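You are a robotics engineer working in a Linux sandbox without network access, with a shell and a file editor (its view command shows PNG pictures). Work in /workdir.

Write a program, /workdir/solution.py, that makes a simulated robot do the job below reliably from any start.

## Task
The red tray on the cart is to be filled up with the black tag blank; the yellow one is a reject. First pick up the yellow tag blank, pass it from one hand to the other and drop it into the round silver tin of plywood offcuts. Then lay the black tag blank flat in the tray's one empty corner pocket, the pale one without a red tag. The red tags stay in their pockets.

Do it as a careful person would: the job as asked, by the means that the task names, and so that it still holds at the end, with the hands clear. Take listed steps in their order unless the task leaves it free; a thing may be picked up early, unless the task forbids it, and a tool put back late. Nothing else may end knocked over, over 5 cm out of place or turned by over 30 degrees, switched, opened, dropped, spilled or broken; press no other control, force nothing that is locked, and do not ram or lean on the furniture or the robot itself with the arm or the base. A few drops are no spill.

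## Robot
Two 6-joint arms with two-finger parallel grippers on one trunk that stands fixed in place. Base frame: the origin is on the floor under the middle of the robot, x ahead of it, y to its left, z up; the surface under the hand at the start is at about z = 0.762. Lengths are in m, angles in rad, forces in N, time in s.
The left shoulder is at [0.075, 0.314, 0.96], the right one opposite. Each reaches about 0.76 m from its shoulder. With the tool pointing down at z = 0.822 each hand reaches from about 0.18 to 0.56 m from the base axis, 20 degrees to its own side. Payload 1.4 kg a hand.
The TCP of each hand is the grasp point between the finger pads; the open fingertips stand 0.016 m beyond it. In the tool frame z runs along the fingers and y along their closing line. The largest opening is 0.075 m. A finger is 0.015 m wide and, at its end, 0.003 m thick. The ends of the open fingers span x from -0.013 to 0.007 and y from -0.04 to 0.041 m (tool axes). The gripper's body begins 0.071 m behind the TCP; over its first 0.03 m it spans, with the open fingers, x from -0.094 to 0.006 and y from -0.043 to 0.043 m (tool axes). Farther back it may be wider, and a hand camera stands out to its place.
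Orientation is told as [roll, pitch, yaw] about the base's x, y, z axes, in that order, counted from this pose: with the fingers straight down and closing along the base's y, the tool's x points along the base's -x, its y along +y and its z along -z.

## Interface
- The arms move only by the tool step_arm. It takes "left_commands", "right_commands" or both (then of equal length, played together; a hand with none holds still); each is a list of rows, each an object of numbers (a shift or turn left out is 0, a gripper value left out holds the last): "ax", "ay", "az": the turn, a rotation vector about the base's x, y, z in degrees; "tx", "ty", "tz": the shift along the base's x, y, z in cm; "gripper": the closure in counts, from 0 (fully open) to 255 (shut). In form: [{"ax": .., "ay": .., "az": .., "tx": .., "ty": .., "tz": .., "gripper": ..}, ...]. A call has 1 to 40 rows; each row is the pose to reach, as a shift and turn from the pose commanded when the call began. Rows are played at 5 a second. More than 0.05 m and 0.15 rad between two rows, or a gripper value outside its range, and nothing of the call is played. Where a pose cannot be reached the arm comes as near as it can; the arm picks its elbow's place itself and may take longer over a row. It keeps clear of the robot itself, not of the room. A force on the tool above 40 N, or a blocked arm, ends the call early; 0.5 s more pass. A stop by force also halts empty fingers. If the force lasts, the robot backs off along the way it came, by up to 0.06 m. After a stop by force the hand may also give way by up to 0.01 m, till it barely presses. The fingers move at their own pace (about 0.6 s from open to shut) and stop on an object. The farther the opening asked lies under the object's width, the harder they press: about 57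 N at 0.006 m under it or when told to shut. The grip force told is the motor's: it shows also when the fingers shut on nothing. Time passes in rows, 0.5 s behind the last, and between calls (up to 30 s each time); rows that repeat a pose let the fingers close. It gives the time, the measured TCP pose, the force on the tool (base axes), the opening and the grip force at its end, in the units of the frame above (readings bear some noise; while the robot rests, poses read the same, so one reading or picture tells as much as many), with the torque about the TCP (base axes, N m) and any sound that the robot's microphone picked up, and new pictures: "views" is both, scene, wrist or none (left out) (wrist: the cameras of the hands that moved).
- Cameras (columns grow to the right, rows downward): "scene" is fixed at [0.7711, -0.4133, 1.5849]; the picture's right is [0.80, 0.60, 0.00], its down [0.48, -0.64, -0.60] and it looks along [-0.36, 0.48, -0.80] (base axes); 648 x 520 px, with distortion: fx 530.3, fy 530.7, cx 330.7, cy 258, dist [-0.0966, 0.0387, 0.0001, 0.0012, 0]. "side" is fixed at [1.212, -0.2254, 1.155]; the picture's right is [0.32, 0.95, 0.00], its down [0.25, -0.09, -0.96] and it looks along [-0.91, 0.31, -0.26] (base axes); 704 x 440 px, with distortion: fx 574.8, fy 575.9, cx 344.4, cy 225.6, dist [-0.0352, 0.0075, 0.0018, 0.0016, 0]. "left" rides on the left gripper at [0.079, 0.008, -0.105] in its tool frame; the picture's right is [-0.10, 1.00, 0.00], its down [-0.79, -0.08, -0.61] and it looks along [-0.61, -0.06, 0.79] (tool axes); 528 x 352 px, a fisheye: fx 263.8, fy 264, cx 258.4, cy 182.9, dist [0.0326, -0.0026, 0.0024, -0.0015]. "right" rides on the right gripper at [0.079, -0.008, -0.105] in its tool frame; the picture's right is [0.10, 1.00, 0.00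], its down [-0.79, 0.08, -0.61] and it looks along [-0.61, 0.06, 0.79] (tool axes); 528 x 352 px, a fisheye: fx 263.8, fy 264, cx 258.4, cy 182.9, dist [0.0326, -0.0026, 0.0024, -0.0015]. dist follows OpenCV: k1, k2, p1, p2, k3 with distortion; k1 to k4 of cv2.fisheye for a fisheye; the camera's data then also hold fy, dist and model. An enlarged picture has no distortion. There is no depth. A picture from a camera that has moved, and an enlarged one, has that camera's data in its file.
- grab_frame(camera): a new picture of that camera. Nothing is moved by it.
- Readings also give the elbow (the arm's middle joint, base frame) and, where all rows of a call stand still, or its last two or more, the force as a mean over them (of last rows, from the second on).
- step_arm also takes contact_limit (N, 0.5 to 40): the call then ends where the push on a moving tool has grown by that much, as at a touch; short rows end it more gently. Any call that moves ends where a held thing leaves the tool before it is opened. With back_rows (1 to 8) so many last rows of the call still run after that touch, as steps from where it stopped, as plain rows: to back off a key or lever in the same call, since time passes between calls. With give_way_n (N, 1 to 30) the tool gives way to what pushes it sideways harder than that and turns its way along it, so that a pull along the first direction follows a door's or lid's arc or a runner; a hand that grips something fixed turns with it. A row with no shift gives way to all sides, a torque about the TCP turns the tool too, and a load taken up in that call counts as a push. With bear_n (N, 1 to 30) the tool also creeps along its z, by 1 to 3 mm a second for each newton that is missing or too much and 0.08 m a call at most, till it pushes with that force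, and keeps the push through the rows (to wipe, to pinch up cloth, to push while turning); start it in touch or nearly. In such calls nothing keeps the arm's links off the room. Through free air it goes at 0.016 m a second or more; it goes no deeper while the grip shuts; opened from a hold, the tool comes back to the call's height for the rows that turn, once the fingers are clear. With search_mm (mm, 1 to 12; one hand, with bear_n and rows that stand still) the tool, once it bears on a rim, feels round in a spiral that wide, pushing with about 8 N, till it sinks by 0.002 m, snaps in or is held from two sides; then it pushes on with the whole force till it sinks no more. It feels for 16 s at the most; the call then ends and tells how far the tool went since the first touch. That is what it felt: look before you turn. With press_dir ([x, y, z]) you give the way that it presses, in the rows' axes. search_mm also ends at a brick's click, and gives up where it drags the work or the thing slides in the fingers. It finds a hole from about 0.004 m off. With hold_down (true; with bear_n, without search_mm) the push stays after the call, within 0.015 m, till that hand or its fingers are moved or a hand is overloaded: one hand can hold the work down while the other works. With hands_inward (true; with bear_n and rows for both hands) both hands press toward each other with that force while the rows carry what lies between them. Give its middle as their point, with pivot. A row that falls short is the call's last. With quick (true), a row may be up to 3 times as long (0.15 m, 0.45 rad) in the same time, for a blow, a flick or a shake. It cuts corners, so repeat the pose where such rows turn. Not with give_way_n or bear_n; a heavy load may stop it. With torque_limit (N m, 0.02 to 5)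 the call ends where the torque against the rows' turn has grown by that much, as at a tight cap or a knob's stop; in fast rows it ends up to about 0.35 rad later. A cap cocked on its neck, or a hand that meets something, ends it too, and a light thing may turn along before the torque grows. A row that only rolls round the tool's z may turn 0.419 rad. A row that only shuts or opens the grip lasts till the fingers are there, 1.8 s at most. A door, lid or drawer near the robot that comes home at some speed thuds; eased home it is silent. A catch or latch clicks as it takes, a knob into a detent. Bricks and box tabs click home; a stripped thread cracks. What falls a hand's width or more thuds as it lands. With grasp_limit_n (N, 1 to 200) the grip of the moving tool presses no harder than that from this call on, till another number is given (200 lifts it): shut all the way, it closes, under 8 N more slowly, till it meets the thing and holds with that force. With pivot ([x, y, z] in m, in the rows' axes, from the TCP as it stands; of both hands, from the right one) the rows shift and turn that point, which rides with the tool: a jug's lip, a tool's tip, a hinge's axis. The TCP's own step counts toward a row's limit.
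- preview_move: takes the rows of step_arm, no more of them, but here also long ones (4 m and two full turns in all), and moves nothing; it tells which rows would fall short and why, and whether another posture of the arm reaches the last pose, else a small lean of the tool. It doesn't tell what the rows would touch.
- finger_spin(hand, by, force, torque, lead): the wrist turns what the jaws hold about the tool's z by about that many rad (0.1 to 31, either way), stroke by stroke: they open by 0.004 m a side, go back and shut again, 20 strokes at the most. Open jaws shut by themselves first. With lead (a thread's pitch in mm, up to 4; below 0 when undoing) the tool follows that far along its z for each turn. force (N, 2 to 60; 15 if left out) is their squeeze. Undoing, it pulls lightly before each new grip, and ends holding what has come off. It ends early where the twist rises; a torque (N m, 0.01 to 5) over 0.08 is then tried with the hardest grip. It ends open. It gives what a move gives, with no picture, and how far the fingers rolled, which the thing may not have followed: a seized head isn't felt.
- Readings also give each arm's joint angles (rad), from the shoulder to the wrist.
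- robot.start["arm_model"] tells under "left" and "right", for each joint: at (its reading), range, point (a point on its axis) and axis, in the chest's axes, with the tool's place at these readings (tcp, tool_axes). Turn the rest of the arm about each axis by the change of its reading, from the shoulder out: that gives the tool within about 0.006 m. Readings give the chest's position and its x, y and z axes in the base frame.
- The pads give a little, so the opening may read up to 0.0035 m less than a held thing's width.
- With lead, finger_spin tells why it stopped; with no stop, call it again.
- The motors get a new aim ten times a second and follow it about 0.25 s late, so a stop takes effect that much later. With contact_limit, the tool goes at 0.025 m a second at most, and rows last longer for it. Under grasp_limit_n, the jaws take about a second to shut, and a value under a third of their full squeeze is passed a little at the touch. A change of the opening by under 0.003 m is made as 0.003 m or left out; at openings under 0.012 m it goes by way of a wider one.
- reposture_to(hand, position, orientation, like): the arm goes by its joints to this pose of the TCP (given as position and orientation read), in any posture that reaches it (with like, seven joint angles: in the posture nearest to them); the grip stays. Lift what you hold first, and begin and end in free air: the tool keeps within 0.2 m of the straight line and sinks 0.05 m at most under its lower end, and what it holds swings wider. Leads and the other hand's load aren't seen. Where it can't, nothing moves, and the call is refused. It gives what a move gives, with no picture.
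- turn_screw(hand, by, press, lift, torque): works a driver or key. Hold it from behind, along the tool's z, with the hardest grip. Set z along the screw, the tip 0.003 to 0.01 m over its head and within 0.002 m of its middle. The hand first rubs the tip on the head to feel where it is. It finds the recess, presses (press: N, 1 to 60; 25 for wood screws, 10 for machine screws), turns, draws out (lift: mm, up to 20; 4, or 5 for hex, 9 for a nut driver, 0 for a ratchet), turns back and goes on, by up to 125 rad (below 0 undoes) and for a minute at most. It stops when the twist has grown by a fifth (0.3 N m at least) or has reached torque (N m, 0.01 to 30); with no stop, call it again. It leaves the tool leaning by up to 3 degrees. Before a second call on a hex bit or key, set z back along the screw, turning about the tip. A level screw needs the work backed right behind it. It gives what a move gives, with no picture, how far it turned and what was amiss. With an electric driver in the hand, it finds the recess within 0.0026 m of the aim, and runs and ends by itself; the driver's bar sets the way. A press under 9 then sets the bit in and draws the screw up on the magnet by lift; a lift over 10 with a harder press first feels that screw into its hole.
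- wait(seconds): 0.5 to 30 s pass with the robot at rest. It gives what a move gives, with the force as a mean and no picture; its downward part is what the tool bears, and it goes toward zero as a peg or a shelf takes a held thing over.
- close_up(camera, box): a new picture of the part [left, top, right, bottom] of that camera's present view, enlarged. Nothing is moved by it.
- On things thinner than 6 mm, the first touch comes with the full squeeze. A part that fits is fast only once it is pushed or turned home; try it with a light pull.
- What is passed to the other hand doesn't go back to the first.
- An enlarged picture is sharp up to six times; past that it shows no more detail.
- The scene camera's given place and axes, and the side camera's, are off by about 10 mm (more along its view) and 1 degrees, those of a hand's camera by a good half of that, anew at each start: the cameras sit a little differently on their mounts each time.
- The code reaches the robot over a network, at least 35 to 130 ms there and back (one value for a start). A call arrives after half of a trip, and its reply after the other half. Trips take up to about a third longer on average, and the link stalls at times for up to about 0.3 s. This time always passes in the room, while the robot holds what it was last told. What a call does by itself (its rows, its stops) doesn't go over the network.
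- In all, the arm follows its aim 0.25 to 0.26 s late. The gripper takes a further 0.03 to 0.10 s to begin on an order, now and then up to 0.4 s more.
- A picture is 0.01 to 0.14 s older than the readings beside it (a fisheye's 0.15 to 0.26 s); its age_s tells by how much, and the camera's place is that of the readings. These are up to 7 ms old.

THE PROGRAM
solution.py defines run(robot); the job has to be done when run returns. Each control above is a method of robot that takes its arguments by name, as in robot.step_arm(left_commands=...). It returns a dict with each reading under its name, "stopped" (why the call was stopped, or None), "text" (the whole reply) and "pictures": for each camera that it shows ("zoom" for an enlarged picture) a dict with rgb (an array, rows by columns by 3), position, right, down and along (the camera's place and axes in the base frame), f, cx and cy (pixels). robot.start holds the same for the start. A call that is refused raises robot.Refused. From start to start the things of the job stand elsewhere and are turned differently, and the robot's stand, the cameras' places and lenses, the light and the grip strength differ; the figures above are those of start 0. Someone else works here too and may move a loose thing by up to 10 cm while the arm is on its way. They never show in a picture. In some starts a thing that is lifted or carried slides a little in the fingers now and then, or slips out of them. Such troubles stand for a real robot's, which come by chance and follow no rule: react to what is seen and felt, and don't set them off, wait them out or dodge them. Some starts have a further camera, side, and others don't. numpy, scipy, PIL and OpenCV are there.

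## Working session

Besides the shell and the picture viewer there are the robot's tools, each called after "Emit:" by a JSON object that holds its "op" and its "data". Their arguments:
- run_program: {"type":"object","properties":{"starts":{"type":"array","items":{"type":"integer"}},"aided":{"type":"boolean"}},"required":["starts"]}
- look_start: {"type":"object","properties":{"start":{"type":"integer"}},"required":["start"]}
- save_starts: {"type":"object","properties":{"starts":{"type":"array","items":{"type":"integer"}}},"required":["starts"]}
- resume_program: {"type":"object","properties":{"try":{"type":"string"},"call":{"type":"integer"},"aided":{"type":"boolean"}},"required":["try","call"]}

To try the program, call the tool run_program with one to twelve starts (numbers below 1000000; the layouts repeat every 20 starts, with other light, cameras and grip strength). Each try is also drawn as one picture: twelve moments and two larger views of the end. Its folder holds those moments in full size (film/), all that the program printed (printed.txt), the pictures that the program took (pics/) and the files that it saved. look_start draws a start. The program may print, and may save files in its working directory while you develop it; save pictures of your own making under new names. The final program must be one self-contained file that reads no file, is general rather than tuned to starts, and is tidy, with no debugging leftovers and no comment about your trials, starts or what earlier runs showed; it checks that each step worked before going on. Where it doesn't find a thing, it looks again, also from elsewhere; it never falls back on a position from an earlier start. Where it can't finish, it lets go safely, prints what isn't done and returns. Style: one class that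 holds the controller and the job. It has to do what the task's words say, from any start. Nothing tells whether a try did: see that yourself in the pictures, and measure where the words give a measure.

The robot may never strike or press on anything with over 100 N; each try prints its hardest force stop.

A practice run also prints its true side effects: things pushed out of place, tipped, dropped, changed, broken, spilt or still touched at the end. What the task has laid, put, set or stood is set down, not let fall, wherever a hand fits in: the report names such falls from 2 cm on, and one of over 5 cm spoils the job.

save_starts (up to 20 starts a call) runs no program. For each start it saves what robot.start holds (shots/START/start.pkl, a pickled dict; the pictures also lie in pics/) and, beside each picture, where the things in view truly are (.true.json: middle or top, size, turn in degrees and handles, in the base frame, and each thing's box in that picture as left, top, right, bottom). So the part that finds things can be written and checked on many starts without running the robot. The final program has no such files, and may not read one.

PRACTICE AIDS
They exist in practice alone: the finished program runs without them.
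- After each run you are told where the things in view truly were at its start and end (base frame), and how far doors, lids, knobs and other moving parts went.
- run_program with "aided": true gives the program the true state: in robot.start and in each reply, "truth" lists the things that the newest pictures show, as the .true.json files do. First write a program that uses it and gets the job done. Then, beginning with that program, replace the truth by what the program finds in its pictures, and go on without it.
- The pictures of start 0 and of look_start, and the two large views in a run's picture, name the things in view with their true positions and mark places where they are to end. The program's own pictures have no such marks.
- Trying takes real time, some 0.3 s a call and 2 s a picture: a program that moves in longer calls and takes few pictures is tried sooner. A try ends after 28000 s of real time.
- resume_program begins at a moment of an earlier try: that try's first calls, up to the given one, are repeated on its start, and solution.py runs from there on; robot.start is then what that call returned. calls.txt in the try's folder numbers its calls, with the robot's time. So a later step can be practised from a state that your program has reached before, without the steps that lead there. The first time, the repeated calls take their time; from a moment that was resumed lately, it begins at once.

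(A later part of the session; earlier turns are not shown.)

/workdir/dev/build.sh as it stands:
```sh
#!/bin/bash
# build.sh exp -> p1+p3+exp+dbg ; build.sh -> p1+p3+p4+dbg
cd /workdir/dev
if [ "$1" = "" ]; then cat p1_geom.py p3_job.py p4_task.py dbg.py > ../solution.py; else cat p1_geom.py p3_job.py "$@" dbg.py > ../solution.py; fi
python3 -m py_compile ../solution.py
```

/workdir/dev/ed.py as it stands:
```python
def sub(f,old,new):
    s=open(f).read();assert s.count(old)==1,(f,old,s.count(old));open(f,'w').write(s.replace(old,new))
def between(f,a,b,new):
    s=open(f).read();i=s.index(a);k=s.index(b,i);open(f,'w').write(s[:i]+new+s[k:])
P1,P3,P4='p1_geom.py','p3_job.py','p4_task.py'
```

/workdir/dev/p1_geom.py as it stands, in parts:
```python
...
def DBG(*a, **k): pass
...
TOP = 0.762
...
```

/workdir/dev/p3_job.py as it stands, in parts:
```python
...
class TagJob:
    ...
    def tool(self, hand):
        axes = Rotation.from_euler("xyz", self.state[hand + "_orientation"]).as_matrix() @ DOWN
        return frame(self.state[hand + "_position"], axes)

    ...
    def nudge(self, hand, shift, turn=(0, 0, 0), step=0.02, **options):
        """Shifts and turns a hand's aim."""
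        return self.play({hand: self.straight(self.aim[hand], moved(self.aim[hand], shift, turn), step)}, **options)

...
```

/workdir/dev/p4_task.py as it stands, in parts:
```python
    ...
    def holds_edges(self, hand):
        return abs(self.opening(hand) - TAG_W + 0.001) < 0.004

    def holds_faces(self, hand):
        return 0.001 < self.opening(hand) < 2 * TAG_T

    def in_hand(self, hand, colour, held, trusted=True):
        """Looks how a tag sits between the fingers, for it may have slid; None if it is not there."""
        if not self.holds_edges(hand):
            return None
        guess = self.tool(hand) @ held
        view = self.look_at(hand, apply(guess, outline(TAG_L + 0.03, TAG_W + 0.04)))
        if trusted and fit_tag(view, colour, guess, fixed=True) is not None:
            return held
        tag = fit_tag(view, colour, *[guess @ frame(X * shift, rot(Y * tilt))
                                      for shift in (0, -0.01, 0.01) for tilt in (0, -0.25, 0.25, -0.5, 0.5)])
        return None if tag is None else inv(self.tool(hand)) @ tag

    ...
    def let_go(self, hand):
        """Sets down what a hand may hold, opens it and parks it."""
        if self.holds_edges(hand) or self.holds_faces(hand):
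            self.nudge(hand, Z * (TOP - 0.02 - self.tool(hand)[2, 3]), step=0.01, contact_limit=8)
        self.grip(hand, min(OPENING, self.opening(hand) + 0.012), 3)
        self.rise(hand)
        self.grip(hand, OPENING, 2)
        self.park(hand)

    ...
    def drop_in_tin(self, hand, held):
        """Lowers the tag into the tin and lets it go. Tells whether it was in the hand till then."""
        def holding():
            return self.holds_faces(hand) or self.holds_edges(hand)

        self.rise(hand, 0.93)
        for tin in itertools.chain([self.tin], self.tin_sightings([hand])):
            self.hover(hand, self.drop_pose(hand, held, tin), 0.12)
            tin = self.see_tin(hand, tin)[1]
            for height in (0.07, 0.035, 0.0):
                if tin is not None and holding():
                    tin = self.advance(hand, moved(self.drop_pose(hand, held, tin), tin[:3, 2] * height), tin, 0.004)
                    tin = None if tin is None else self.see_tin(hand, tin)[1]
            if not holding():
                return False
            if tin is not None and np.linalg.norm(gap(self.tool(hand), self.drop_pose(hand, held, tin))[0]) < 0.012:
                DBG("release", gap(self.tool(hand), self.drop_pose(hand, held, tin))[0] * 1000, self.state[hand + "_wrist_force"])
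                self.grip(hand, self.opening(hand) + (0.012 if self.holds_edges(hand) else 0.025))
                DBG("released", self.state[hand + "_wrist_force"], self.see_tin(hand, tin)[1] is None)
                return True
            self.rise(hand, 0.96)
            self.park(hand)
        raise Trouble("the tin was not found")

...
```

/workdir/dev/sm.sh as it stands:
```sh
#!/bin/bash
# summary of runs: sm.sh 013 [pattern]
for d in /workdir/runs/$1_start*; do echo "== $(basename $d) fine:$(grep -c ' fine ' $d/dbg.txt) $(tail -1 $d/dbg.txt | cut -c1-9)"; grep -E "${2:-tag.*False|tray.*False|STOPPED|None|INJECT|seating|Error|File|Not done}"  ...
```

Emit:
{"op": "run_program", "data": {"starts": [47,52,59,79,24]}}

```text
start 47: the program ran to its end; ended at 201 s after 184 calls; force stops 0; side effects: none; picture: runs/019_start47/film.png
truly, at the start (base frame, m): yellow tag blank middle [0.485, 0.493, 0.764], turned 158.0 degrees; offcut tin middle [0.466, -0.268, 0.797], turned -6.0 degrees; black tag blank middle [0.45, 0.139, 0.771], turned -90.0 degrees; red tray corner pocket top [0.426, 0.015, 0.766], turned -90.0 degrees; plywood offcut middle [0.437, -0.285, 0.769], turned -60.0 degrees; plywood offcut middle [0.441, -0.245, 0.769], turned -132.0 degrees; plywood offcut middle [0.473, -0.301, 0.769], turned 12.0 degrees; plywood offcut middle [0.48, -0.237, 0.769], turned 156.0 degrees; plywood offcut middle [0.5, -0.271, 0.769], turned 84.0 degrees; red tag blank middle [0.426, 0.18, 0.768], turned -90.0 degrees; red tag blank middle [0.427, 0.263, 0.768], turned -90.0 degrees; red tag blank middle [0.427, 0.098, 0.768], turned -90.0 degrees; red tag blank middle [0.482, 0.18, 0.768], turned -90.0 degrees; red tag blank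 middle [0.481, 0.263, 0.768], turned -90.0 degrees; red tag blank middle [0.481, 0.098, 0.768], turned -90.0 degrees; red tag blank middle [0.482, 0.015, 0.768], turned -90.0 degrees
truly, at the end (base frame, m): yellow tag blank middle [0.469, -0.272, 0.774], turned -176.0 degrees; offcut tin middle [0.466, -0.268, 0.797], turned -6.0 degrees; black tag blank middle [0.426, 0.014, 0.768], turned -90.0 degrees; red tray corner pocket top [0.426, 0.015, 0.766], turned -90.0 degrees; red tag blank middle [0.426, 0.263, 0.768], turned -90.0 degrees; plywood offcut middle [0.438, -0.286, 0.769], turned -59.0 degrees; plywood offcut middle [0.473, -0.301, 0.769], turned 12.0 degrees; red tag blank middle [0.481, 0.263, 0.768], turned -90.0 degrees; plywood offcut middle [0.446, -0.246, 0.769], turned -132.0 degrees
[192|133] seating [-0.89  0.27  0.11] 0.534 [-0.24 -0.69  0.45  0.9 ]
Done: the yellow tag blank is in the tin, and the black one lies in the tray's corner pocket.

start 52: the program ran to its end; ended at 201 s after 191 calls; force stops 0; side effects: none; picture: runs/019_start52/film.png
truly, at the start (base frame, m): yellow tag blank middle [0.459, 0.36, 0.764], turned 27.0 degrees; offcut tin middle [0.396, -0.435, 0.797], turned 19.0 degrees; black tag blank middle [0.45, -0.029, 0.771], turned -90.0 degrees; red tray corner pocket top [0.426, -0.153, 0.766], turned -90.0 degrees; red tag blank middle [0.426, -0.07, 0.768], turned -90.0 degrees; red tag blank middle [0.481, -0.153, 0.768], turned -90.0 degrees; red tag blank middle [0.481, -0.07, 0.768], turned -90.0 degrees; plywood offcut middle [0.363, -0.425, 0.769], turned -107.0 degrees; red tag blank middle [0.427, 0.012, 0.768], turned -90.0 degrees; plywood offcut middle [0.428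, -0.424, 0.769], turned 109.0 degrees; plywood offcut middle [0.377, -0.463, 0.769], turned -35.0 degrees; red tag blank middle [0.558, -0.153, 0.768], turned -90.0 degrees; red tag blank middle [0.482, 0.012, 0.768], turned -90.0 degrees; plywood offcut middle [0.417, -0.462, 0.769], turned 37.0 degrees; red tray middle [0.52, -0.029, 0.765], turned -90.0 degrees; red tag blank middle [0.558, -0.07, 0.768], turned -90.0 degrees
truly, at the end (base frame, m): yellow tag blank middle [0.39, -0.423, 0.774], turned -22.0 degrees; offcut tin middle [0.396, -0.435, 0.797], turned 19.0 degrees; black tag blank middle [0.427, -0.154, 0.768], turned -90.0 degrees; red tray corner pocket top [0.427, -0.153, 0.766], turned -90.0 degrees; plywood offcut middle [0.377, -0.463, 0.769], turned -35.0 degrees; plywood offcut middle [0.395, -0.401, 0.769], turned -179.0 degrees; plywood offcut middle [0.421, -0.468, 0.769], turned 32.0 degrees
[194|146] seating [-0.36 -0.23 -0.24] 1.07 [-0.34 -0.34 -0.15 -0.15]
Done: the yellow tag blank is in the tin, and the black one lies in the tray's corner pocket.

start 59: the program ran to its end; ended at 245 s after 198 calls; force stops 0; side effects: none; picture: runs/019_start59/film.png
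truly, at the start (base frame, m): yellow tag blank middle [0.55, 0.246, 0.764], turned 139.0 degrees; offcut tin middle [0.484, -0.294, 0.797], turned 86.0 degrees; black tag blank middle [0.55, -0.015, 0.771], turned -90.0 degrees; red tray corner pocket top [0.526, -0.139, 0.766], turned -90.0 degrees; plywood offcut middle [0.452, -0.281, 0.769], turned -112.0 degrees; red tag blank middle [0.526, -0.056, 0.768], turned -90.0 degrees; plywood offcut middle [0.462, -0.32, 0.769], turned -40.0 degrees; red tag blank middle [0.527, 0.026, 0.768], turned -90.0 degrees; plywood offcut middle [0.502, -0.323, 0.769], turned 32.0 degrees; red tag blank middle [0.581, -0.139, 0.768], turned -90.0 degrees; red tag blank middle [0.581, -0.056, 0.768], turned -90.0 degrees; red tag blank middle [0.527, 0.109, 0.768], turned -90.0 degrees; red tag blank middle [0.582, 0.026, 0.768], turned -90.0 degrees
truly, at the end (base frame, m): yellow tag blank middle [0.474, -0.289, 0.774], turned -176.0 degrees; offcut tin middle [0.484, -0.296, 0.797], turned 86.0 degrees; black tag blank middle [0.526, -0.139, 0.768], turned -90.0 degrees; red tray corner pocket top [0.526, -0.139, 0.766], turned -90.0 degrees; plywood offcut middle [0.462, -0.322, 0.769], turned -40.0 degrees; plywood offcut middle [0.452, -0.282, 0.769], turned -112.0 degrees; plywood offcut middle [0.506, -0.332, 0.769], turned 19.0 degrees
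[238|124] seating [-0.23  0.09 -0.27] 1.263 [-0.14 -1.1  -0.39  0.57]
Done: the yellow tag blank is in the tin, and the black one lies in the tray's corner pocket.

start 79: the program ran to its end; ended at 263 s after 205 calls; force stops 0; side effects: none; picture: runs/019_start79/film.png
truly, at the start (base frame, m): yellow tag blank middle [0.55, 0.246, 0.764], turned 139.0 degrees; offcut tin middle [0.484, -0.294, 0.797], turned 86.0 degrees; black tag blank middle [0.55, -0.015, 0.771], turned -90.0 degrees; red tray corner pocket top [0.526, -0.139, 0.766], turned -90.0 degrees; plywood offcut middle [0.452, -0.281, 0.769], turned -112.0 degrees; plywood offcut middle [0.462, -0.32, 0.769], turned -40.0 degrees; red tag blank middle [0.526, -0.056, 0.768], turned -90.0 degrees; red tag blank middle [0.581, -0.139, 0.768], turned -90.0 degrees; red tag blank middle [0.527, 0.026, 0.768], turned -90.0 degrees; red tag blank middle [0.581, -0.056, 0.768], turned -90.0 degrees; red tag blank middle [0.582, 0.026, 0.768], turned -90.0 degrees
truly, at the end (base frame, m): yellow tag blank middle [0.477, -0.289, 0.774], turned 177.0 degrees; offcut tin middle [0.484, -0.294, 0.797], turned 86.0 degrees; black tag blank middle [0.527, -0.138, 0.768], turned -90.0 degrees; red tray corner pocket top [0.527, -0.139, 0.766], turned -90.0 degrees; plywood offcut middle [0.462, -0.32, 0.769], turned -40.0 degrees; plywood offcut middle [0.452, -0.281, 0.769], turned -112.0 degrees; plywood offcut middle [0.505, -0.33, 0.769], turned 11.0 degrees
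[256|154] seating [ 0.49  0.24 -0.12] 0.993 [-0.07 -0.43 -0.17  0.19]
Done: the yellow tag blank is in the tin, and the black one lies in the tray's corner pocket.

start 24: the program ran to its end; ended at 157 s after 130 calls; force stops 0; side effects: none; picture: runs/019_start24/film.png
truly, at the start (base frame, m): yellow tag blank middle [0.386, 0.54, 0.764], turned -147.0 degrees; offcut tin middle [0.412, -0.051, 0.797], turned -57.0 degrees; black tag blank middle [0.45, 0.218, 0.771], turned -90.0 degrees; red tray corner pocket top [0.426, 0.094, 0.766], turned -90.0 degrees; plywood offcut middle [0.39, -0.077, 0.769], turned -39.0 degrees; plywood offcut middle [0.43, -0.08, 0.769], turned 33.0 degrees; plywood offcut middle [0.38, -0.039, 0.769], turned -111.0 degrees; plywood offcut middle [0.445, -0.042, 0.769], turned 105.0 degrees; plywood offcut middle [0.414, -0.017, 0.769], turned 177.0 degrees; stop box plug middle [0.284, -0.085, 0.592], turned -90.0 degrees; red tag blank middle [0.427, 0.342, 0.768], turned -90.0 degrees; red tag blank middle [0.482, 0.094, 0.768], turned -90.0 degrees; white plastic block middle [0.76, -0.095, 0.769], turned -82.0 degrees; red tag blank middle [0.559, 0.094, 0.768], turned -90.0 degrees; red tag blank middle [0.481, 0.342, 0.768], turned -90.0 degrees
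truly, at the end (base frame, m): yellow tag blank middle [0.401, -0.058, 0.774], turned -143.0 degrees; offcut tin middle [0.412, -0.051, 0.797], turned -58.0 degrees; black tag blank middle [0.426, 0.094, 0.768], turned -90.0 degrees; red tray corner pocket top [0.426, 0.094, 0.766], turned -90.0 degrees; red tag blank middle [0.427, 0.342, 0.768], turned -90.0 degrees; red tag blank middle [0.481, 0.342, 0.768], turned -90.0 degrees; red tag blank middle [0.426, 0.259, 0.768], turned -90.0 degrees
[149|87] seating [ 0.01  0.18 -0.25] 1.279 [-0.03 -0.67 -0.46  0.18]
Done: the yellow tag blank is in the tin, and the black one lies in the tray's corner pocket.
```

```bash
cd /workdir/dev; ./sm.sh 019 "calib|regrip|STOPPED|None|seating|False|grasp" 24; cat /workdir/runs/019_start59/printed.txt | tail -5; ls /workdir/runs/019_start59
```

```text
== 019_start24 fine:7 Done: the
[13|2] calib left [8.18 1.52 -5.4 ] 0.072 0.107
[24|3] calib right [-7.95 2.38 5.84] 0.324 0.036
[27|5] grasp ('left', -1, (0.0))
[33|8] grasp ('left', -1, (0.0))
[84|32] tin [409.8 -53.93 830.9 ] [-3.64 2.67] 67 120 False
[99|40] tin [412.86 -48.37 811.38] [7.84 -2.97] 56 113 False
[107|44] grasp ('left', 1, (0.0))
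[115|48] grasp ('left', 1, (0.0))
[134|67] regrip? 0.576 6.558
[149|87] seating [0.01 0.18 -0.25] 1.279 [-0.03 -0.67 -0.46 0.18]
== 019_start47 fine:28 Done: the
[14|2] calib left [2.54 -2.75 2.06] -0.13 0.035
[25|3] calib right [-10.36 3.83 24.17] -0.54 7.575
[30|4] calib right [-11.16 2.87 17.63] -0.148 0.044
[34|6] grasp ('left', 1, (0.0))
[40|9] grasp ('left', 1, (0.0))
[123|49] grasp ('left', 1, (0.0))
[131|53] grasp ('left', 1, (0.0))
[158|80] regrip? 0.426 0
[192|133] seating [-0.89 0.27 0.11] 0.534 [-0.24 -0.69 0.45 0.9 ]
== 019_start52 fine:44 Done: the
[13|3] calib left [-2.52 -10.51 12.27] -0.066 0.025
[24|4] calib right [-3.48 -4.13 3.81] -0.184 4.913
[30|5] calib right [-1.83 -1.21 1.32] -0.0 0.056
[34|7] grasp ('left', -1, (0.0))
[40|10] grasp ('left', -1, (0.0))
[101|42] tin [400.19 -447.34 842.06] [-5.59 -0.24] 67 110 False
[116|50] tin [402.36 -446.87 843.57] [-3.54 0.15] 82 118 False
[122|54] grasp ('right', -1, (0.0))
[131|58] grasp ('right', -1, (0.0))
[150|77] regrip? 0.761 0
[194|146] seating [-0.36 -0.23 -0.24] 1.07 [-0.34 -0.34 -0.15 -0.15]
== 019_start59 fine:7 Done: the
[13|2] calib left [-0.11 0.36 3.01] 0.391 0.047
[26|3] calib right [-4.65 -3.09 6.23] -0.874 0.097
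[31|5] grasp ('left', 1, (0.08726646259971647))
[39|8] grasp ('left', 1, (0.08726646259971647))
[45|11] tag yellow 236 [0, 0, 0, 0] False 
[56|16] grasp ('left', 1, (0.08726646259971647))
[63|19] grasp ('left', 1, (0.08726646259971647))
[137|53] grasp ('right', 1, (-0.2617993877991494))
[146|57] grasp ('right', 1, (-0.3490658503988659))
[169|74] regrip? 0.341 30.227
[174|75] STOPPED stopped in row 5 (right hand): the force on the tool changed by as much as was asked; the commanded pose now lies
[185|77] grasp ('right', 1, (0.0))
[194|81] grasp ('right', 1, (-0.08726646259971647))
[222|106] regrip? 0.257 11.487
[238|124] seating [-0.23 0.09 -0.27] 1.263 [-0.14 -1.1 -0.39 0.57]
== 019_start79 fine:16 Done: the
[13|2] calib left [4.98 -1.3 -7.32] 0.327 0.092
[25|3] calib right [-11.51 -6.88 12.05] -0.549 0.056
[30|5] grasp ('left', 1, (0.17453292519943295))
[38|8] grasp ('left', 1, (0.08726646259971647))
[114|47] tin [499.43 -294.34 806.45] [7.25 -5.26] 56 120 False
[121|51] grasp ('right', 1, (-0.3490658503988659))
[131|55] grasp ('right', -1, (0.5235987755982988))
[142|59] grasp ('right', 1, (-0.2617993877991494))
[152|63] grasp ('right', 1, (-0.2617993877991494))
[182|93] regrip? 0.352 29.529
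[186|94] STOPPED stopped in row 1 (right hand): the force on the tool changed by as much as was asked; the commanded pose now lies
[197|96] grasp ('right', -1, (0.4363323129985824))
[207|100] grasp ('right', 1, (0.0))
[217|104] grasp ('right', 1, (0.0))
[236|123] regrip? 0.275 14.0
[256|154] seating [0.49 0.24 -0.12] 0.993 [-0.07 -0.43 -0.17 0.19]
[238|124] seating [-0.23  0.09 -0.27] 1.263 [-0.14 -1.1  -0.39  0.57]
Done: the yellow tag blank is in the tin, and the black one lies in the tray's corner pocket.

calls.txt
dbg.txt
film
film.png
log.pkl
pics
printed.txt
solution.py
```

View /workdir/runs/019_start59/film.png

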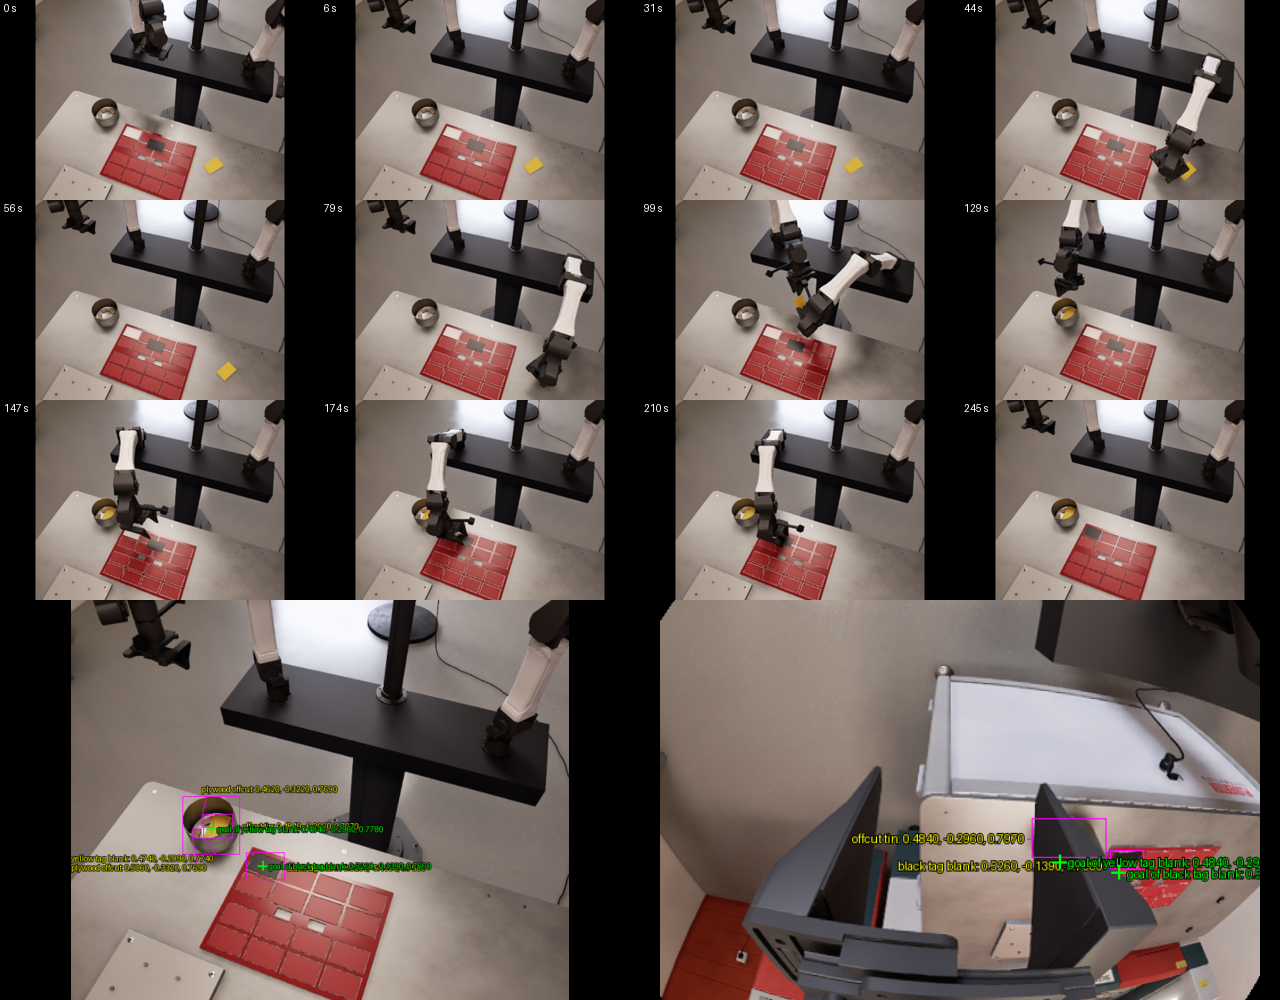

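```bash
cd /workdir/dev; cat > e3.py <<'E'
from ed import *
sub(P4,'''        if self.holds_edges(hand) or self.holds_faces(hand):
            self.nudge(hand, Z * (TOP - 0.02 - self.tool(hand)[2, 3]), step=0.01, contact_limit=8)
''','''        for _ in range(3 if self.holds_tag(hand) else 0):
            self.nudge(hand, Z * (TOP - 0.02 - self.tool(hand)[2, 3]), step=0.01, contact_limit=8)
            if self.tool(hand)[2, 3] < TOP + 0.07:      # a stop higher up may be the joints' friction
                break
''')
sub(P4,'''    def in_hand(self, hand, colour''','''    def holds_tag(self, hand):
        return self.holds_edges(hand) or self.holds_faces(hand)

    def in_hand(self, hand, colour''')
sub(P4,'''        def holding():
            return self.holds_faces(hand) or self.holds_edges(hand)

''','')
sub(P4,"if tin is not None and holding():","if tin is not None and self.holds_tag(hand):")
sub(P4,"if not holding():","if not self.holds_tag(hand):")
E
python3 e3.py
cat > final.sh <<'E'
#!/bin/bash
# clean build -> $1 (default ../solution.py)
cd /workdir/dev
OUT=${1:-../solution.py}
cat p1_geom.py p3_job.py p4_task.py | grep -vE '^\s*DBG\(|^def DBG' > $OUT
python3 -m py_compile $OUT && grep -c DBG $OUT; wc -l $OUT; awk 'length>120{print FILENAME": "FNR": "length}' $OUT
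E
chmod +x final.sh; ./final.sh /tmp/clean.py; ./build.sh
```

```text
0
1224 /tmp/clean.py
/tmp/clean.py: 547: 127
/tmp/clean.py: 840: 125
/tmp/clean.py: 1053: 125
```

Emit:
{"op": "run_program", "data": {"starts": [100,101,102,103,104,105,106,107,108,109,110,111]}}

```text
start 100: the program ran to its end; ended at 170 s after 153 calls; force stops 0; side effects: none; picture: runs/020_start100/film.png
truly, at the start (base frame, m): yellow tag blank middle [0.538, 0.376, 0.764], turned 152.0 degrees; offcut tin middle [0.573, -0.13, 0.797], turned -122.0 degrees; black tag blank middle [0.45, 0.14, 0.771], turned -90.0 degrees; red tray corner pocket top [0.426, 0.016, 0.766], turned -90.0 degrees; plywood offcut middle [0.555, -0.159, 0.769], turned -32.0 degrees; plywood offcut middle [0.54, -0.122, 0.769], turned -104.0 degrees; plywood offcut middle [0.595, -0.156, 0.769], turned 40.0 degrees; red tag blank middle [0.482, 0.016, 0.768], turned -90.0 degrees; stop box plug middle [0.284, -0.135, 0.592], turned -90.0 degrees; red tag blank middle [0.559, 0.016, 0.768], turned -90.0 degrees; red tag blank middle [0.427, 0.264, 0.768], turned -90.0 degrees; red tag blank middle [0.613, 0.016, 0.768], turned -90.0 degrees; white plastic block middle [0.76, -0.145, 0.769], turned -82.0 degrees; red tag blank middle [0.427, 0.099, 0.768], turned -90.0 degrees; red tag blank middle [0.481, 0.099, 0.768], turned -90.0 degrees; red tag blank middle [0.481, 0.264, 0.768], turned -90.0 degrees
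truly, at the end (base frame, m): yellow tag blank middle [0.562, -0.133, 0.774], turned -157.0 degrees; offcut tin middle [0.573, -0.13, 0.797], turned -122.0 degrees; black tag blank middle [0.426, 0.016, 0.768], turned -90.0 degrees; red tray corner pocket top [0.427, 0.016, 0.766], turned -90.0 degrees; red tag blank middle [0.427, 0.264, 0.768], turned -90.0 degrees; red tag blank middle [0.482, 0.264, 0.768], turned -90.0 degrees
[161|97] seating [0.25 0.43 0.41] 1.032 [0.06 0.45 0.76 0.37]
Done: the yellow tag blank is in the tin, and the black one lies in the tray's corner pocket.

start 101: the program ran to its end; ended at 204 s after 166 calls; force stops 0; side effects: none; picture: runs/020_start101/film.png
truly, at the start (base frame, m): yellow tag blank middle [0.404, 0.485, 0.764], turned -100.0 degrees; offcut tin middle [0.42, -0.254, 0.797], turned -10.0 degrees; black tag blank middle [0.365, 0.1, 0.771], turned -90.0 degrees; red tray corner pocket top [0.341, -0.024, 0.766], turned -90.0 degrees; red tag blank middle [0.342, 0.059, 0.768], turned -90.0 degrees; red tag blank middle [0.396, -0.024, 0.768], turned -90.0 degrees; red tag blank middle [0.397, 0.059, 0.768], turned -90.0 degrees; red tag blank middle [0.342, 0.141, 0.768], turned -90.0 degrees; red tag blank middle [0.473, -0.024, 0.768], turned -90.0 degrees; red tray middle [0.435, 0.1, 0.765], turned -90.0 degrees; red tag blank middle [0.397, 0.141, 0.768], turned -90.0 degrees; red tag blank middle [0.474, 0.059, 0.768], turned -90.0 degrees; red tag blank middle [0.528, -0.024, 0.768], turned -90.0 degrees; plywood offcut middle [0.453, -0.26, 0.769], turned 80.0 degrees; plywood offcut middle [0.425, -0.288, 0.769], turned 8.0 degrees; red tag blank middle [0.342, 0.224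, 0.768], turned -90.0 degrees
truly, at the end (base frame, m): yellow tag blank middle [0.421, -0.251, 0.774], turned -169.0 degrees; offcut tin middle [0.42, -0.254, 0.797], turned -10.0 degrees; black tag blank middle [0.341, -0.024, 0.768], turned -90.0 degrees; red tray corner pocket top [0.341, -0.024, 0.766], turned -90.0 degrees; red tag blank middle [0.341, 0.224, 0.768], turned -90.0 degrees; red tag blank middle [0.396, 0.224, 0.768], turned -90.0 degrees; red tag blank middle [0.343, 0.141, 0.768], turned -90.0 degrees
[195|115] seating [-0.26  0.24  0.3 ] 1.122 [ 1.53 -1.45 -0.93  2.05]
Done: the yellow tag blank is in the tin, and the black one lies in the tray's corner pocket.

start 102: the program ran to its end; ended at 177 s after 144 calls; force stops 0; side effects: none; picture: runs/020_start102/film.png
truly, at the start (base frame, m): yellow tag blank middle [0.279, 0.326, 0.764], turned 104.0 degrees; offcut tin middle [0.454, -0.374, 0.797], turned 9.0 degrees; black tag blank middle [0.4, -0.026, 0.771], turned -90.0 degrees; red tray corner pocket top [0.376, -0.15, 0.766], turned -90.0 degrees; red tag blank middle [0.377, 0.098, 0.768], turned -90.0 degrees; red tag blank middle [0.376, -0.067, 0.768], turned -90.0 degrees; red tag blank middle [0.377, 0.015, 0.768], turned -90.0 degrees; red tag blank middle [0.431, -0.15, 0.768], turned -90.0 degrees; red tag blank middle [0.431, -0.067, 0.768], turned -90.0 degrees; red tag blank middle [0.432, 0.098, 0.768], turned -90.0 degrees; red tag blank middle [0.432, 0.015, 0.768], turned -90.0 degrees; red tag blank middle [0.508, -0.15, 0.768], turned -90.0 degrees; red tray middle [0.47, -0.026, 0.765], turned -90.0 degrees; red tag blank middle [0.508, -0.067, 0.768], turned -90.0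 degrees; plywood offcut middle [0.424, -0.359, 0.769], turned -117.0 degrees; red tag blank middle [0.509, 0.098, 0.768], turned -90.0 degrees
truly, at the end (base frame, m): yellow tag blank middle [0.446, -0.365, 0.774], turned 165.0 degrees; offcut tin middle [0.454, -0.374, 0.797], turned 9.0 degrees; black tag blank middle [0.377, -0.151, 0.768], turned -90.0 degrees; red tray corner pocket top [0.377, -0.15, 0.766], turned -90.0 degrees; plywood offcut middle [0.43, -0.399, 0.769], turned -44.0 degrees; plywood offcut middle [0.471, -0.41, 0.769], turned 15.0 degrees
[170|97] seating [-0.61 -0.57 -0.39] 0.802 [-0.95 -0.45  0.17 -0.33]
Done: the yellow tag blank is in the tin, and the black one lies in the tray's corner pocket.

start 103: the program ran to its end; ended at 173 s after 144 calls; force stops 0; side effects: none; picture: runs/020_start103/film.png
truly, at the start (base frame, m): yellow tag blank middle [0.334, 0.525, 0.764], turned -118.0 degrees; offcut tin middle [0.428, -0.069, 0.797], turned -174.0 degrees; black tag blank middle [0.45, 0.255, 0.771], turned -90.0 degrees; red tray corner pocket top [0.426, 0.131, 0.766], turned -90.0 degrees; plywood offcut middle [0.421, -0.102, 0.769], turned -12.0 degrees; plywood offcut middle [0.457, -0.086, 0.769], turned 60.0 degrees; plywood offcut middle [0.394, -0.072, 0.769], turned -84.0 degrees; plywood offcut middle [0.453, -0.046, 0.769], turned 132.0 degrees; plywood offcut middle [0.414, -0.038, 0.769], turned -156.0 degrees; red tag blank middle [0.427, 0.379, 0.768], turned -90.0 degrees; red tag blank middle [0.426, 0.296, 0.768], turned -90.0 degrees; red tag blank middle [0.481, 0.379, 0.768], turned -90.0 degrees; red tag blank middle [0.482, 0.296, 0.768], turned -90.0 degrees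; red tag blank middle [0.427, 0.214, 0.768], turned -90.0 degrees; red tag blank middle [0.558, 0.379, 0.768], turned -90.0 degrees; red tag blank middle [0.481, 0.214, 0.768], turned -90.0 degrees
truly, at the end (base frame, m): yellow tag blank middle [0.419, -0.073, 0.774], turned -148.0 degrees; offcut tin middle [0.428, -0.069, 0.797], turned -174.0 degrees; black tag blank middle [0.427, 0.131, 0.768], turned -90.0 degrees; red tray corner pocket top [0.426, 0.131, 0.766], turned -90.0 degrees; red tag blank middle [0.426, 0.379, 0.768], turned -90.0 degrees; red tag blank middle [0.481, 0.379, 0.768], turned -90.0 degrees; red tag blank middle [0.426, 0.296, 0.768], turned -90.0 degrees; red tag blank middle [0.481, 0.297, 0.768], turned -90.0 degrees
[165|92] seating [-0.18 -0.4  -0.19] 1.008 [-0.09 -0.62 -0.29  0.25]
Done: the yellow tag blank is in the tin, and the black one lies in the tray's corner pocket.

start 104: the program ran to its end; ended at 152 s after 132 calls; force stops 0; side effects: none; picture: runs/020_start104/film.png
truly, at the start (base frame, m): yellow tag blank middle [0.386, 0.54, 0.764], turned -147.0 degrees; offcut tin middle [0.412, -0.051, 0.797], turned -57.0 degrees; black tag blank middle [0.45, 0.218, 0.771], turned -90.0 degrees; red tray corner pocket top [0.426, 0.094, 0.766], turned -90.0 degrees; plywood offcut middle [0.39, -0.077, 0.769], turned -39.0 degrees; plywood offcut middle [0.38, -0.039, 0.769], turned -111.0 degrees; plywood offcut middle [0.414, -0.017, 0.769], turned 177.0 degrees; stop box plug middle [0.284, -0.085, 0.592], turned -90.0 degrees; red tag blank middle [0.427, 0.342, 0.768], turned -90.0 degrees; red tag blank middle [0.482, 0.094, 0.768], turned -90.0 degrees; white plastic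 block middle [0.76, -0.095, 0.769], turned -82.0 degrees; red tag blank middle [0.559, 0.094, 0.768], turned -90.0 degrees; red tag blank middle [0.481, 0.342, 0.768], turned -90.0 degrees
truly, at the end (base frame, m): yellow tag blank middle [0.401, -0.059, 0.774], turned -139.0 degrees; offcut tin middle [0.412, -0.051, 0.797], turned -58.0 degrees; black tag blank middle [0.427, 0.095, 0.768], turned -90.0 degrees; red tray corner pocket top [0.427, 0.094, 0.766], turned -90.0 degrees; red tag blank middle [0.427, 0.342, 0.768], turned -90.0 degrees; red tag blank middle [0.482, 0.342, 0.768], turned -90.0 degrees; red tag blank middle [0.428, 0.259, 0.768], turned -90.0 degrees
[145|86] seating [ 0.04 -0.18 -0.24] 1.041 [-0.04 -0.62 -0.43  0.14]
Done: the yellow tag blank is in the tin, and the black one lies in the tray's corner pocket.

start 105: the program ran to its end; ended at 206 s after 172 calls; force stops 0; side effects: none; picture: runs/020_start105/film.png
truly, at the start (base frame, m): yellow tag blank middle [0.405, 0.453, 0.764], turned 163.0 degrees; offcut tin middle [0.445, -0.211, 0.797], turned 5.0 degrees; black tag blank middle [0.436, 0.05, 0.771], turned -90.0 degrees; red tray corner pocket top [0.412, -0.074, 0.766], turned -90.0 degrees; red tag blank middle [0.413, 0.174, 0.768], turned -90.0 degrees; red tag blank middle [0.413, 0.091, 0.768], turned -90.0 degrees; red tag blank middle [0.413, 0.009, 0.768], turned -90.0 degrees; red tag blank middle [0.468, 0.174, 0.768], turned -90.0 degrees; red tag blank middle [0.468, 0.091, 0.768], turned -90.0 degrees; plywood offcut middle [0.416, -0.194, 0.769], turned -121.0 degrees; red tag blank middle [0.467, -0.074, 0.768], turned -90.0 degrees; red tag blank middle [0.468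, 0.009, 0.768], turned -90.0 degrees; plywood offcut middle [0.419, -0.233, 0.769], turned -49.0 degrees; red tray middle [0.506, 0.05, 0.765], turned -90.0 degrees; red tag blank middle [0.545, 0.174, 0.768], turned -90.0 degrees; plywood offcut middle [0.458, -0.242, 0.769], turned 23.0 degrees
truly, at the end (base frame, m): yellow tag blank middle [0.433, -0.216, 0.774], turned -162.0 degrees; offcut tin middle [0.445, -0.211, 0.797], turned 5.0 degrees; black tag blank middle [0.413, -0.075, 0.769], turned -90.0 degrees; red tray corner pocket top [0.413, -0.074, 0.766], turned -90.0 degrees
[198|115] seating [-0.5   0.05  0.65] 0.973 [ 1.74 -0.57 -0.44  1.87]
Done: the yellow tag blank is in the tin, and the black one lies in the tray's corner pocket.

start 106: the program ran to its end; ended at 207 s after 178 calls; force stops 0; side effects: none; picture: runs/020_start106/film.png
truly, at the start (base frame, m): yellow tag blank middle [0.369, 0.303, 0.764], turned 33.0 degrees; offcut tin middle [0.488, -0.297, 0.797], turned 160.0 degrees; black tag blank middle [0.388, 0.05, 0.771], turned -90.0 degrees; red tray corner pocket top [0.364, -0.074, 0.766], turned -90.0 degrees; red tag blank middle [0.365, 0.091, 0.768], turned -90.0 degrees; red tag blank middle [0.365, 0.174, 0.768], turned -90.0 degrees; red tag blank middle [0.365, 0.009, 0.768], turned -90.0 degrees; red tag blank middle [0.42, 0.091, 0.768], turned -90.0 degrees; red tag blank middle [0.419, -0.074, 0.768], turned -90.0 degrees; red tag blank middle [0.42, 0.174, 0.768], turned -90.0 degrees; red tag blank middle [0.42, 0.009, 0.768], turned -90.0 degrees; red tray middle [0.458, 0.05, 0.765], turned -90.0 degrees; red tag blank middle [0.497, 0.091, 0.768], turned -90.0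 degrees; red tag blank middle [0.496, -0.074, 0.768], turned -90.0 degrees; red tag blank middle [0.497, 0.174, 0.768], turned -90.0 degrees; red tag blank middle [0.497, 0.009, 0.768], turned -90.0 degrees
truly, at the end (base frame, m): yellow tag blank middle [0.492, -0.292, 0.774], turned 3.0 degrees; offcut tin middle [0.488, -0.297, 0.797], turned 160.0 degrees; black tag blank middle [0.365, -0.074, 0.768], turned -90.0 degrees; red tray corner pocket top [0.365, -0.074, 0.766], turned -90.0 degrees; plywood offcut middle [0.467, -0.324, 0.769], turned -38.0 degrees; plywood offcut middle [0.456, -0.286, 0.769], turned -110.0 degrees; red tag blank middle [0.365, 0.174, 0.768], turned -90.0 degrees
[199|134] seating [ 0.01 -0.12 -0.55] 1.35 [-1.07 -0.58 -0.04 -0.53]
Done: the yellow tag blank is in the tin, and the black one lies in the tray's corner pocket.

start 107: the program ran to its end; ended at 188 s after 172 calls; force stops 0; side effects: none; picture: runs/020_start107/film.png
truly, at the start (base frame, m): yellow tag blank middle [0.485, 0.493, 0.764], turned 158.0 degrees; offcut tin middle [0.466, -0.268, 0.797], turned -6.0 degrees; black tag blank middle [0.45, 0.139, 0.771], turned -90.0 degrees; red tray corner pocket top [0.427, 0.015, 0.766], turned -90.0 degrees; red tag blank middle [0.482, 0.015, 0.768], turned -90.0 degrees; red tag blank middle [0.427, 0.098, 0.768], turned -90.0 degrees; plywood offcut middle [0.437, -0.285, 0.769], turned -60.0 degrees; red tag blank middle [0.482, 0.098, 0.768], turned -90.0 degrees; red tag blank middle [0.427, 0.263, 0.768], turned -90.0 degrees; red tag blank middle [0.427, 0.18, 0.768], turned -90.0 degrees; plywood offcut middle [0.5, -0.271, 0.769], turned 84.0 degrees; plywood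 offcut middle [0.473, -0.301, 0.769], turned 12.0 degrees; red tag blank middle [0.559, 0.015, 0.768], turned -90.0 degrees; red tag blank middle [0.482, 0.18, 0.768], turned -90.0 degrees; red tray middle [0.52, 0.139, 0.765], turned -90.0 degrees; red tag blank middle [0.482, 0.263, 0.768], turned -90.0 degrees
truly, at the end (base frame, m): yellow tag blank middle [0.454, -0.269, 0.774], turned -174.0 degrees; offcut tin middle [0.466, -0.268, 0.797], turned -6.0 degrees; black tag blank middle [0.426, 0.015, 0.768], turned -90.0 degrees; red tray corner pocket top [0.427, 0.015, 0.766], turned -90.0 degrees; red tag blank middle [0.427, 0.263, 0.768], turned -90.0 degrees; plywood offcut middle [0.473, -0.301, 0.769], turned 12.0 degrees; red tag blank middle [0.482, 0.263, 0.768], turned -90.0 degrees
[179|126] seating [-0.6   0.51  0.28] 0.807 [ 0.25 -1.43  0.3   1.98]
Done: the yellow tag blank is in the tin, and the black one lies in the tray's corner pocket.

start 108: the program ran to its end; ended at 165 s after 152 calls; force stops 0; side effects: none; picture: runs/020_start108/film.png
truly, at the start (base frame, m): yellow tag blank middle [0.373, 0.5, 0.764], turned -134.0 degrees; offcut tin middle [0.474, -0.267, 0.797], turned -35.0 degrees; black tag blank middle [0.381, 0.1, 0.771], turned -90.0 degrees; red tray corner pocket top [0.357, -0.024, 0.766], turned -90.0 degrees; plywood offcut middle [0.44, -0.268, 0.769], turned -89.0 degrees; plywood offcut middle [0.464, -0.3, 0.769], turned -17.0 degrees; plywood offcut middle [0.463, -0.235, 0.769], turned -161.0 degrees; plywood offcut middle [0.502, -0.286, 0.769], turned 55.0 degrees; plywood offcut middle [0.501, -0.246, 0.769], turned 127.0 degrees; red tag blank middle [0.357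, 0.141, 0.768], turned -90.0 degrees; red tag blank middle [0.358, 0.224, 0.768], turned -90.0 degrees; red tag blank middle [0.358, 0.059, 0.768], turned -90.0 degrees; red tag blank middle [0.413, 0.141, 0.768], turned -90.0 degrees; red tag blank middle [0.412, 0.224, 0.768], turned -90.0 degrees; red tag blank middle [0.412, 0.059, 0.768], turned -90.0 degrees; red tag blank middle [0.413, -0.024, 0.768], turned -90.0 degrees
truly, at the end (base frame, m): yellow tag blank middle [0.462, -0.268, 0.774], turned -171.0 degrees; offcut tin middle [0.474, -0.267, 0.797], turned -35.0 degrees; black tag blank middle [0.357, -0.024, 0.768], turned -90.0 degrees; red tray corner pocket top [0.358, -0.024, 0.766], turned -90.0 degrees; red tag blank middle [0.358, 0.224, 0.768], turned -90.0 degrees; plywood offcut middle [0.464, -0.3, 0.769], turned -17.0 degrees; plywood offcut middle [0.44, -0.268, 0.769], turned -89.0 degrees; red tag blank middle [0.413, 0.224, 0.768], turned -90.0 degrees
[156|111] seating [-0.46  0.36  0.23] 1.022 [ 1.69  0.45 -1.23  0.01]
Done: the yellow tag blank is in the tin, and the black one lies in the tray's corner pocket.

start 109: the program ran to its end; ended at 165 s after 140 calls; force stops 0; side effects: none; picture: runs/020_start109/film.png
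truly, at the start (base frame, m): yellow tag blank middle [0.356, 0.395, 0.764], turned -136.0 degrees; offcut tin middle [0.495, -0.175, 0.797], turned 64.0 degrees; black tag blank middle [0.451, 0.1, 0.771], turned -90.0 degrees; red tray corner pocket top [0.427, -0.024, 0.766], turned -90.0 degrees; plywood offcut middle [0.465, -0.191, 0.769], turned -62.0 degrees; plywood offcut middle [0.501, -0.208, 0.769], turned 10.0 degrees; plywood offcut middle [0.47, -0.151, 0.769], turned -134.0 degrees; plywood offcut middle [0.51, -0.144, 0.769], turned 154.0 degrees; red tag blank middle [0.428, 0.224, 0.768], turned -90.0 degrees; red tag blank middle [0.427, 0.141, 0.768], turned -90.0 degrees; red tag blank middle [0.482, 0.224, 0.768], turned -90.0 degrees; red tag blank middle [0.483, -0.024, 0.768], turned -90.0 degrees; red tag blank middle [0.483, 0.141, 0.768], turned -90.0 degrees; red tag blank middle [0.428, 0.059, 0.768], turned -90.0 degrees; red tag blank middle [0.56, -0.024, 0.768], turned -90.0 degrees; red tag blank middle [0.559, 0.224, 0.768], turned -90.0 degrees
truly, at the end (base frame, m): yellow tag blank middle [0.499, -0.19, 0.774], turned -180.0 degrees; offcut tin middle [0.495, -0.175, 0.797], turned 64.0 degrees; black tag blank middle [0.428, -0.023, 0.768], turned -90.0 degrees; red tray corner pocket top [0.427, -0.024, 0.766], turned -90.0 degrees; red tag blank middle [0.427, 0.224, 0.768], turned -90.0 degrees
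[156|93] seating [ 0.15 -0.25 -0.25] 1.174 [-0.05 -0.42 -0.45 -0.09]
Done: the yellow tag blank is in the tin, and the black one lies in the tray's corner pocket.

start 110: the program ran to its end; ended at 162 s after 141 calls; force stops 0; side effects: none; picture: runs/020_start110/film.png
truly, at the start (base frame, m): yellow tag blank middle [0.416, 0.2, 0.764], turned 104.0 degrees; offcut tin middle [0.475, -0.454, 0.797], turned 12.0 degrees; black tag blank middle [0.45, -0.112, 0.771], turned -90.0 degrees; red tray corner pocket top [0.426, -0.236, 0.766], turned -90.0 degrees; red tag blank middle [0.426, -0.153, 0.768], turned -90.0 degrees; red tag blank middle [0.481, -0.236, 0.768], turned -90.0 degrees; red tag blank middle [0.481, -0.153, 0.768], turned -90.0 degrees; red tag blank middle [0.426, -0.071, 0.768], turned -90.0 degrees; plywood offcut middle [0.444, -0.44, 0.769], turned -114.0 degrees; plywood offcut middle [0.479, -0.42, 0.769], turned 174.0 degrees; red tag blank middle [0.481, -0.071, 0.768], turned -90.0 degrees; red tag blank middle [0.558, -0.236, 0.768], turned -90.0 degrees; red tray middle [0.52, -0.112, 0.765], turned -90.0 degrees; plywood offcut middle [0.452, -0.479, 0.769], turned -42.0 degrees; red tag blank middle [0.558, -0.153, 0.768], turned -90.0 degrees; plywood offcut middle [0.508, -0.447, 0.769], turned 102.0 degrees
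truly, at the end (base frame, m): yellow tag blank middle [0.463, -0.449, 0.774], turned 164.0 degrees; offcut tin middle [0.475, -0.454, 0.797], turned 12.0 degrees; black tag blank middle [0.428, -0.237, 0.768], turned -90.0 degrees; red tray corner pocket top [0.427, -0.236, 0.766], turned -90.0 degrees; plywood offcut middle [0.452, -0.479, 0.769], turned -42.0 degrees; plywood offcut middle [0.478, -0.42, 0.769], turned 174.0 degrees; plywood offcut middle [0.495, -0.49, 0.769], turned 30.0 degrees; plywood offcut middle [0.508, -0.447, 0.769], turned 102.0 degrees
[156|95] seating [-0.7  -1.39  0.07] 0.066 [-0.44 -0.02  0.57  0.15]
Done: the yellow tag blank is in the tin, and the black one lies in the tray's corner pocket.

start 111: the program ran to its end; ended at 191 s after 158 calls; force stops 0; side effects: none; picture: runs/020_start111/film.png
truly, at the start (base frame, m): yellow tag blank middle [0.343, 0.222, 0.764], turned -17.0 degrees; offcut tin middle [0.429, -0.378, 0.797], turned 149.0 degrees; black tag blank middle [0.45, -0.06, 0.771], turned -90.0 degrees; red tray corner pocket top [0.426, -0.184, 0.766], turned -90.0 degrees; red tag blank middle [0.426, -0.101, 0.768], turned -90.0 degrees; red tag blank middle [0.481, -0.184, 0.768], turned -90.0 degrees; plywood offcut middle [0.4, -0.361, 0.769], turned -121.0 degrees; plywood offcut middle [0.436, -0.345, 0.769], turned 168.0 degrees; red tag blank middle [0.481, -0.101, 0.768], turned -90.0 degrees; red tag blank middle [0.426, -0.019, 0.768], turned -90.0 degrees; plywood offcut middle [0.403, -0.401, 0.769], turned -48.0 degrees; plywood offcut middle [0.463, -0.375, 0.769], turned 96.0 degrees; red tag blank middle [0.481, -0.019, 0.768], turned -90.0 degrees; red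 tag blank middle [0.427, 0.064, 0.768], turned -90.0 degrees; plywood offcut middle [0.442, -0.409, 0.769], turned 24.0 degrees; red tray middle [0.52, -0.06, 0.765], turned -90.0 degrees
truly, at the end (base frame, m): yellow tag blank middle [0.422, -0.368, 0.774], turned -9.0 degrees; offcut tin middle [0.429, -0.378, 0.797], turned 149.0 degrees; black tag blank middle [0.427, -0.184, 0.768], turned -90.0 degrees; red tray corner pocket top [0.426, -0.184, 0.766], turned -90.0 degrees; plywood offcut middle [0.403, -0.401, 0.769], turned -48.0 degrees; plywood offcut middle [0.4, -0.361, 0.769], turned -121.0 degrees; plywood offcut middle [0.443, -0.411, 0.769], turned 19.0 degrees; plywood offcut middle [0.433, -0.343, 0.769], turned 167.0 degrees; plywood offcut middle [0.468, -0.376, 0.769], turned 81.0 degrees
[184|107] seating [-0.13 -0.89 -0.09] 0.509 [-0.48 -0.26  0.3   0.09]
Done: the yellow tag blank is in the tin, and the black one lies in the tray's corner pocket.
```

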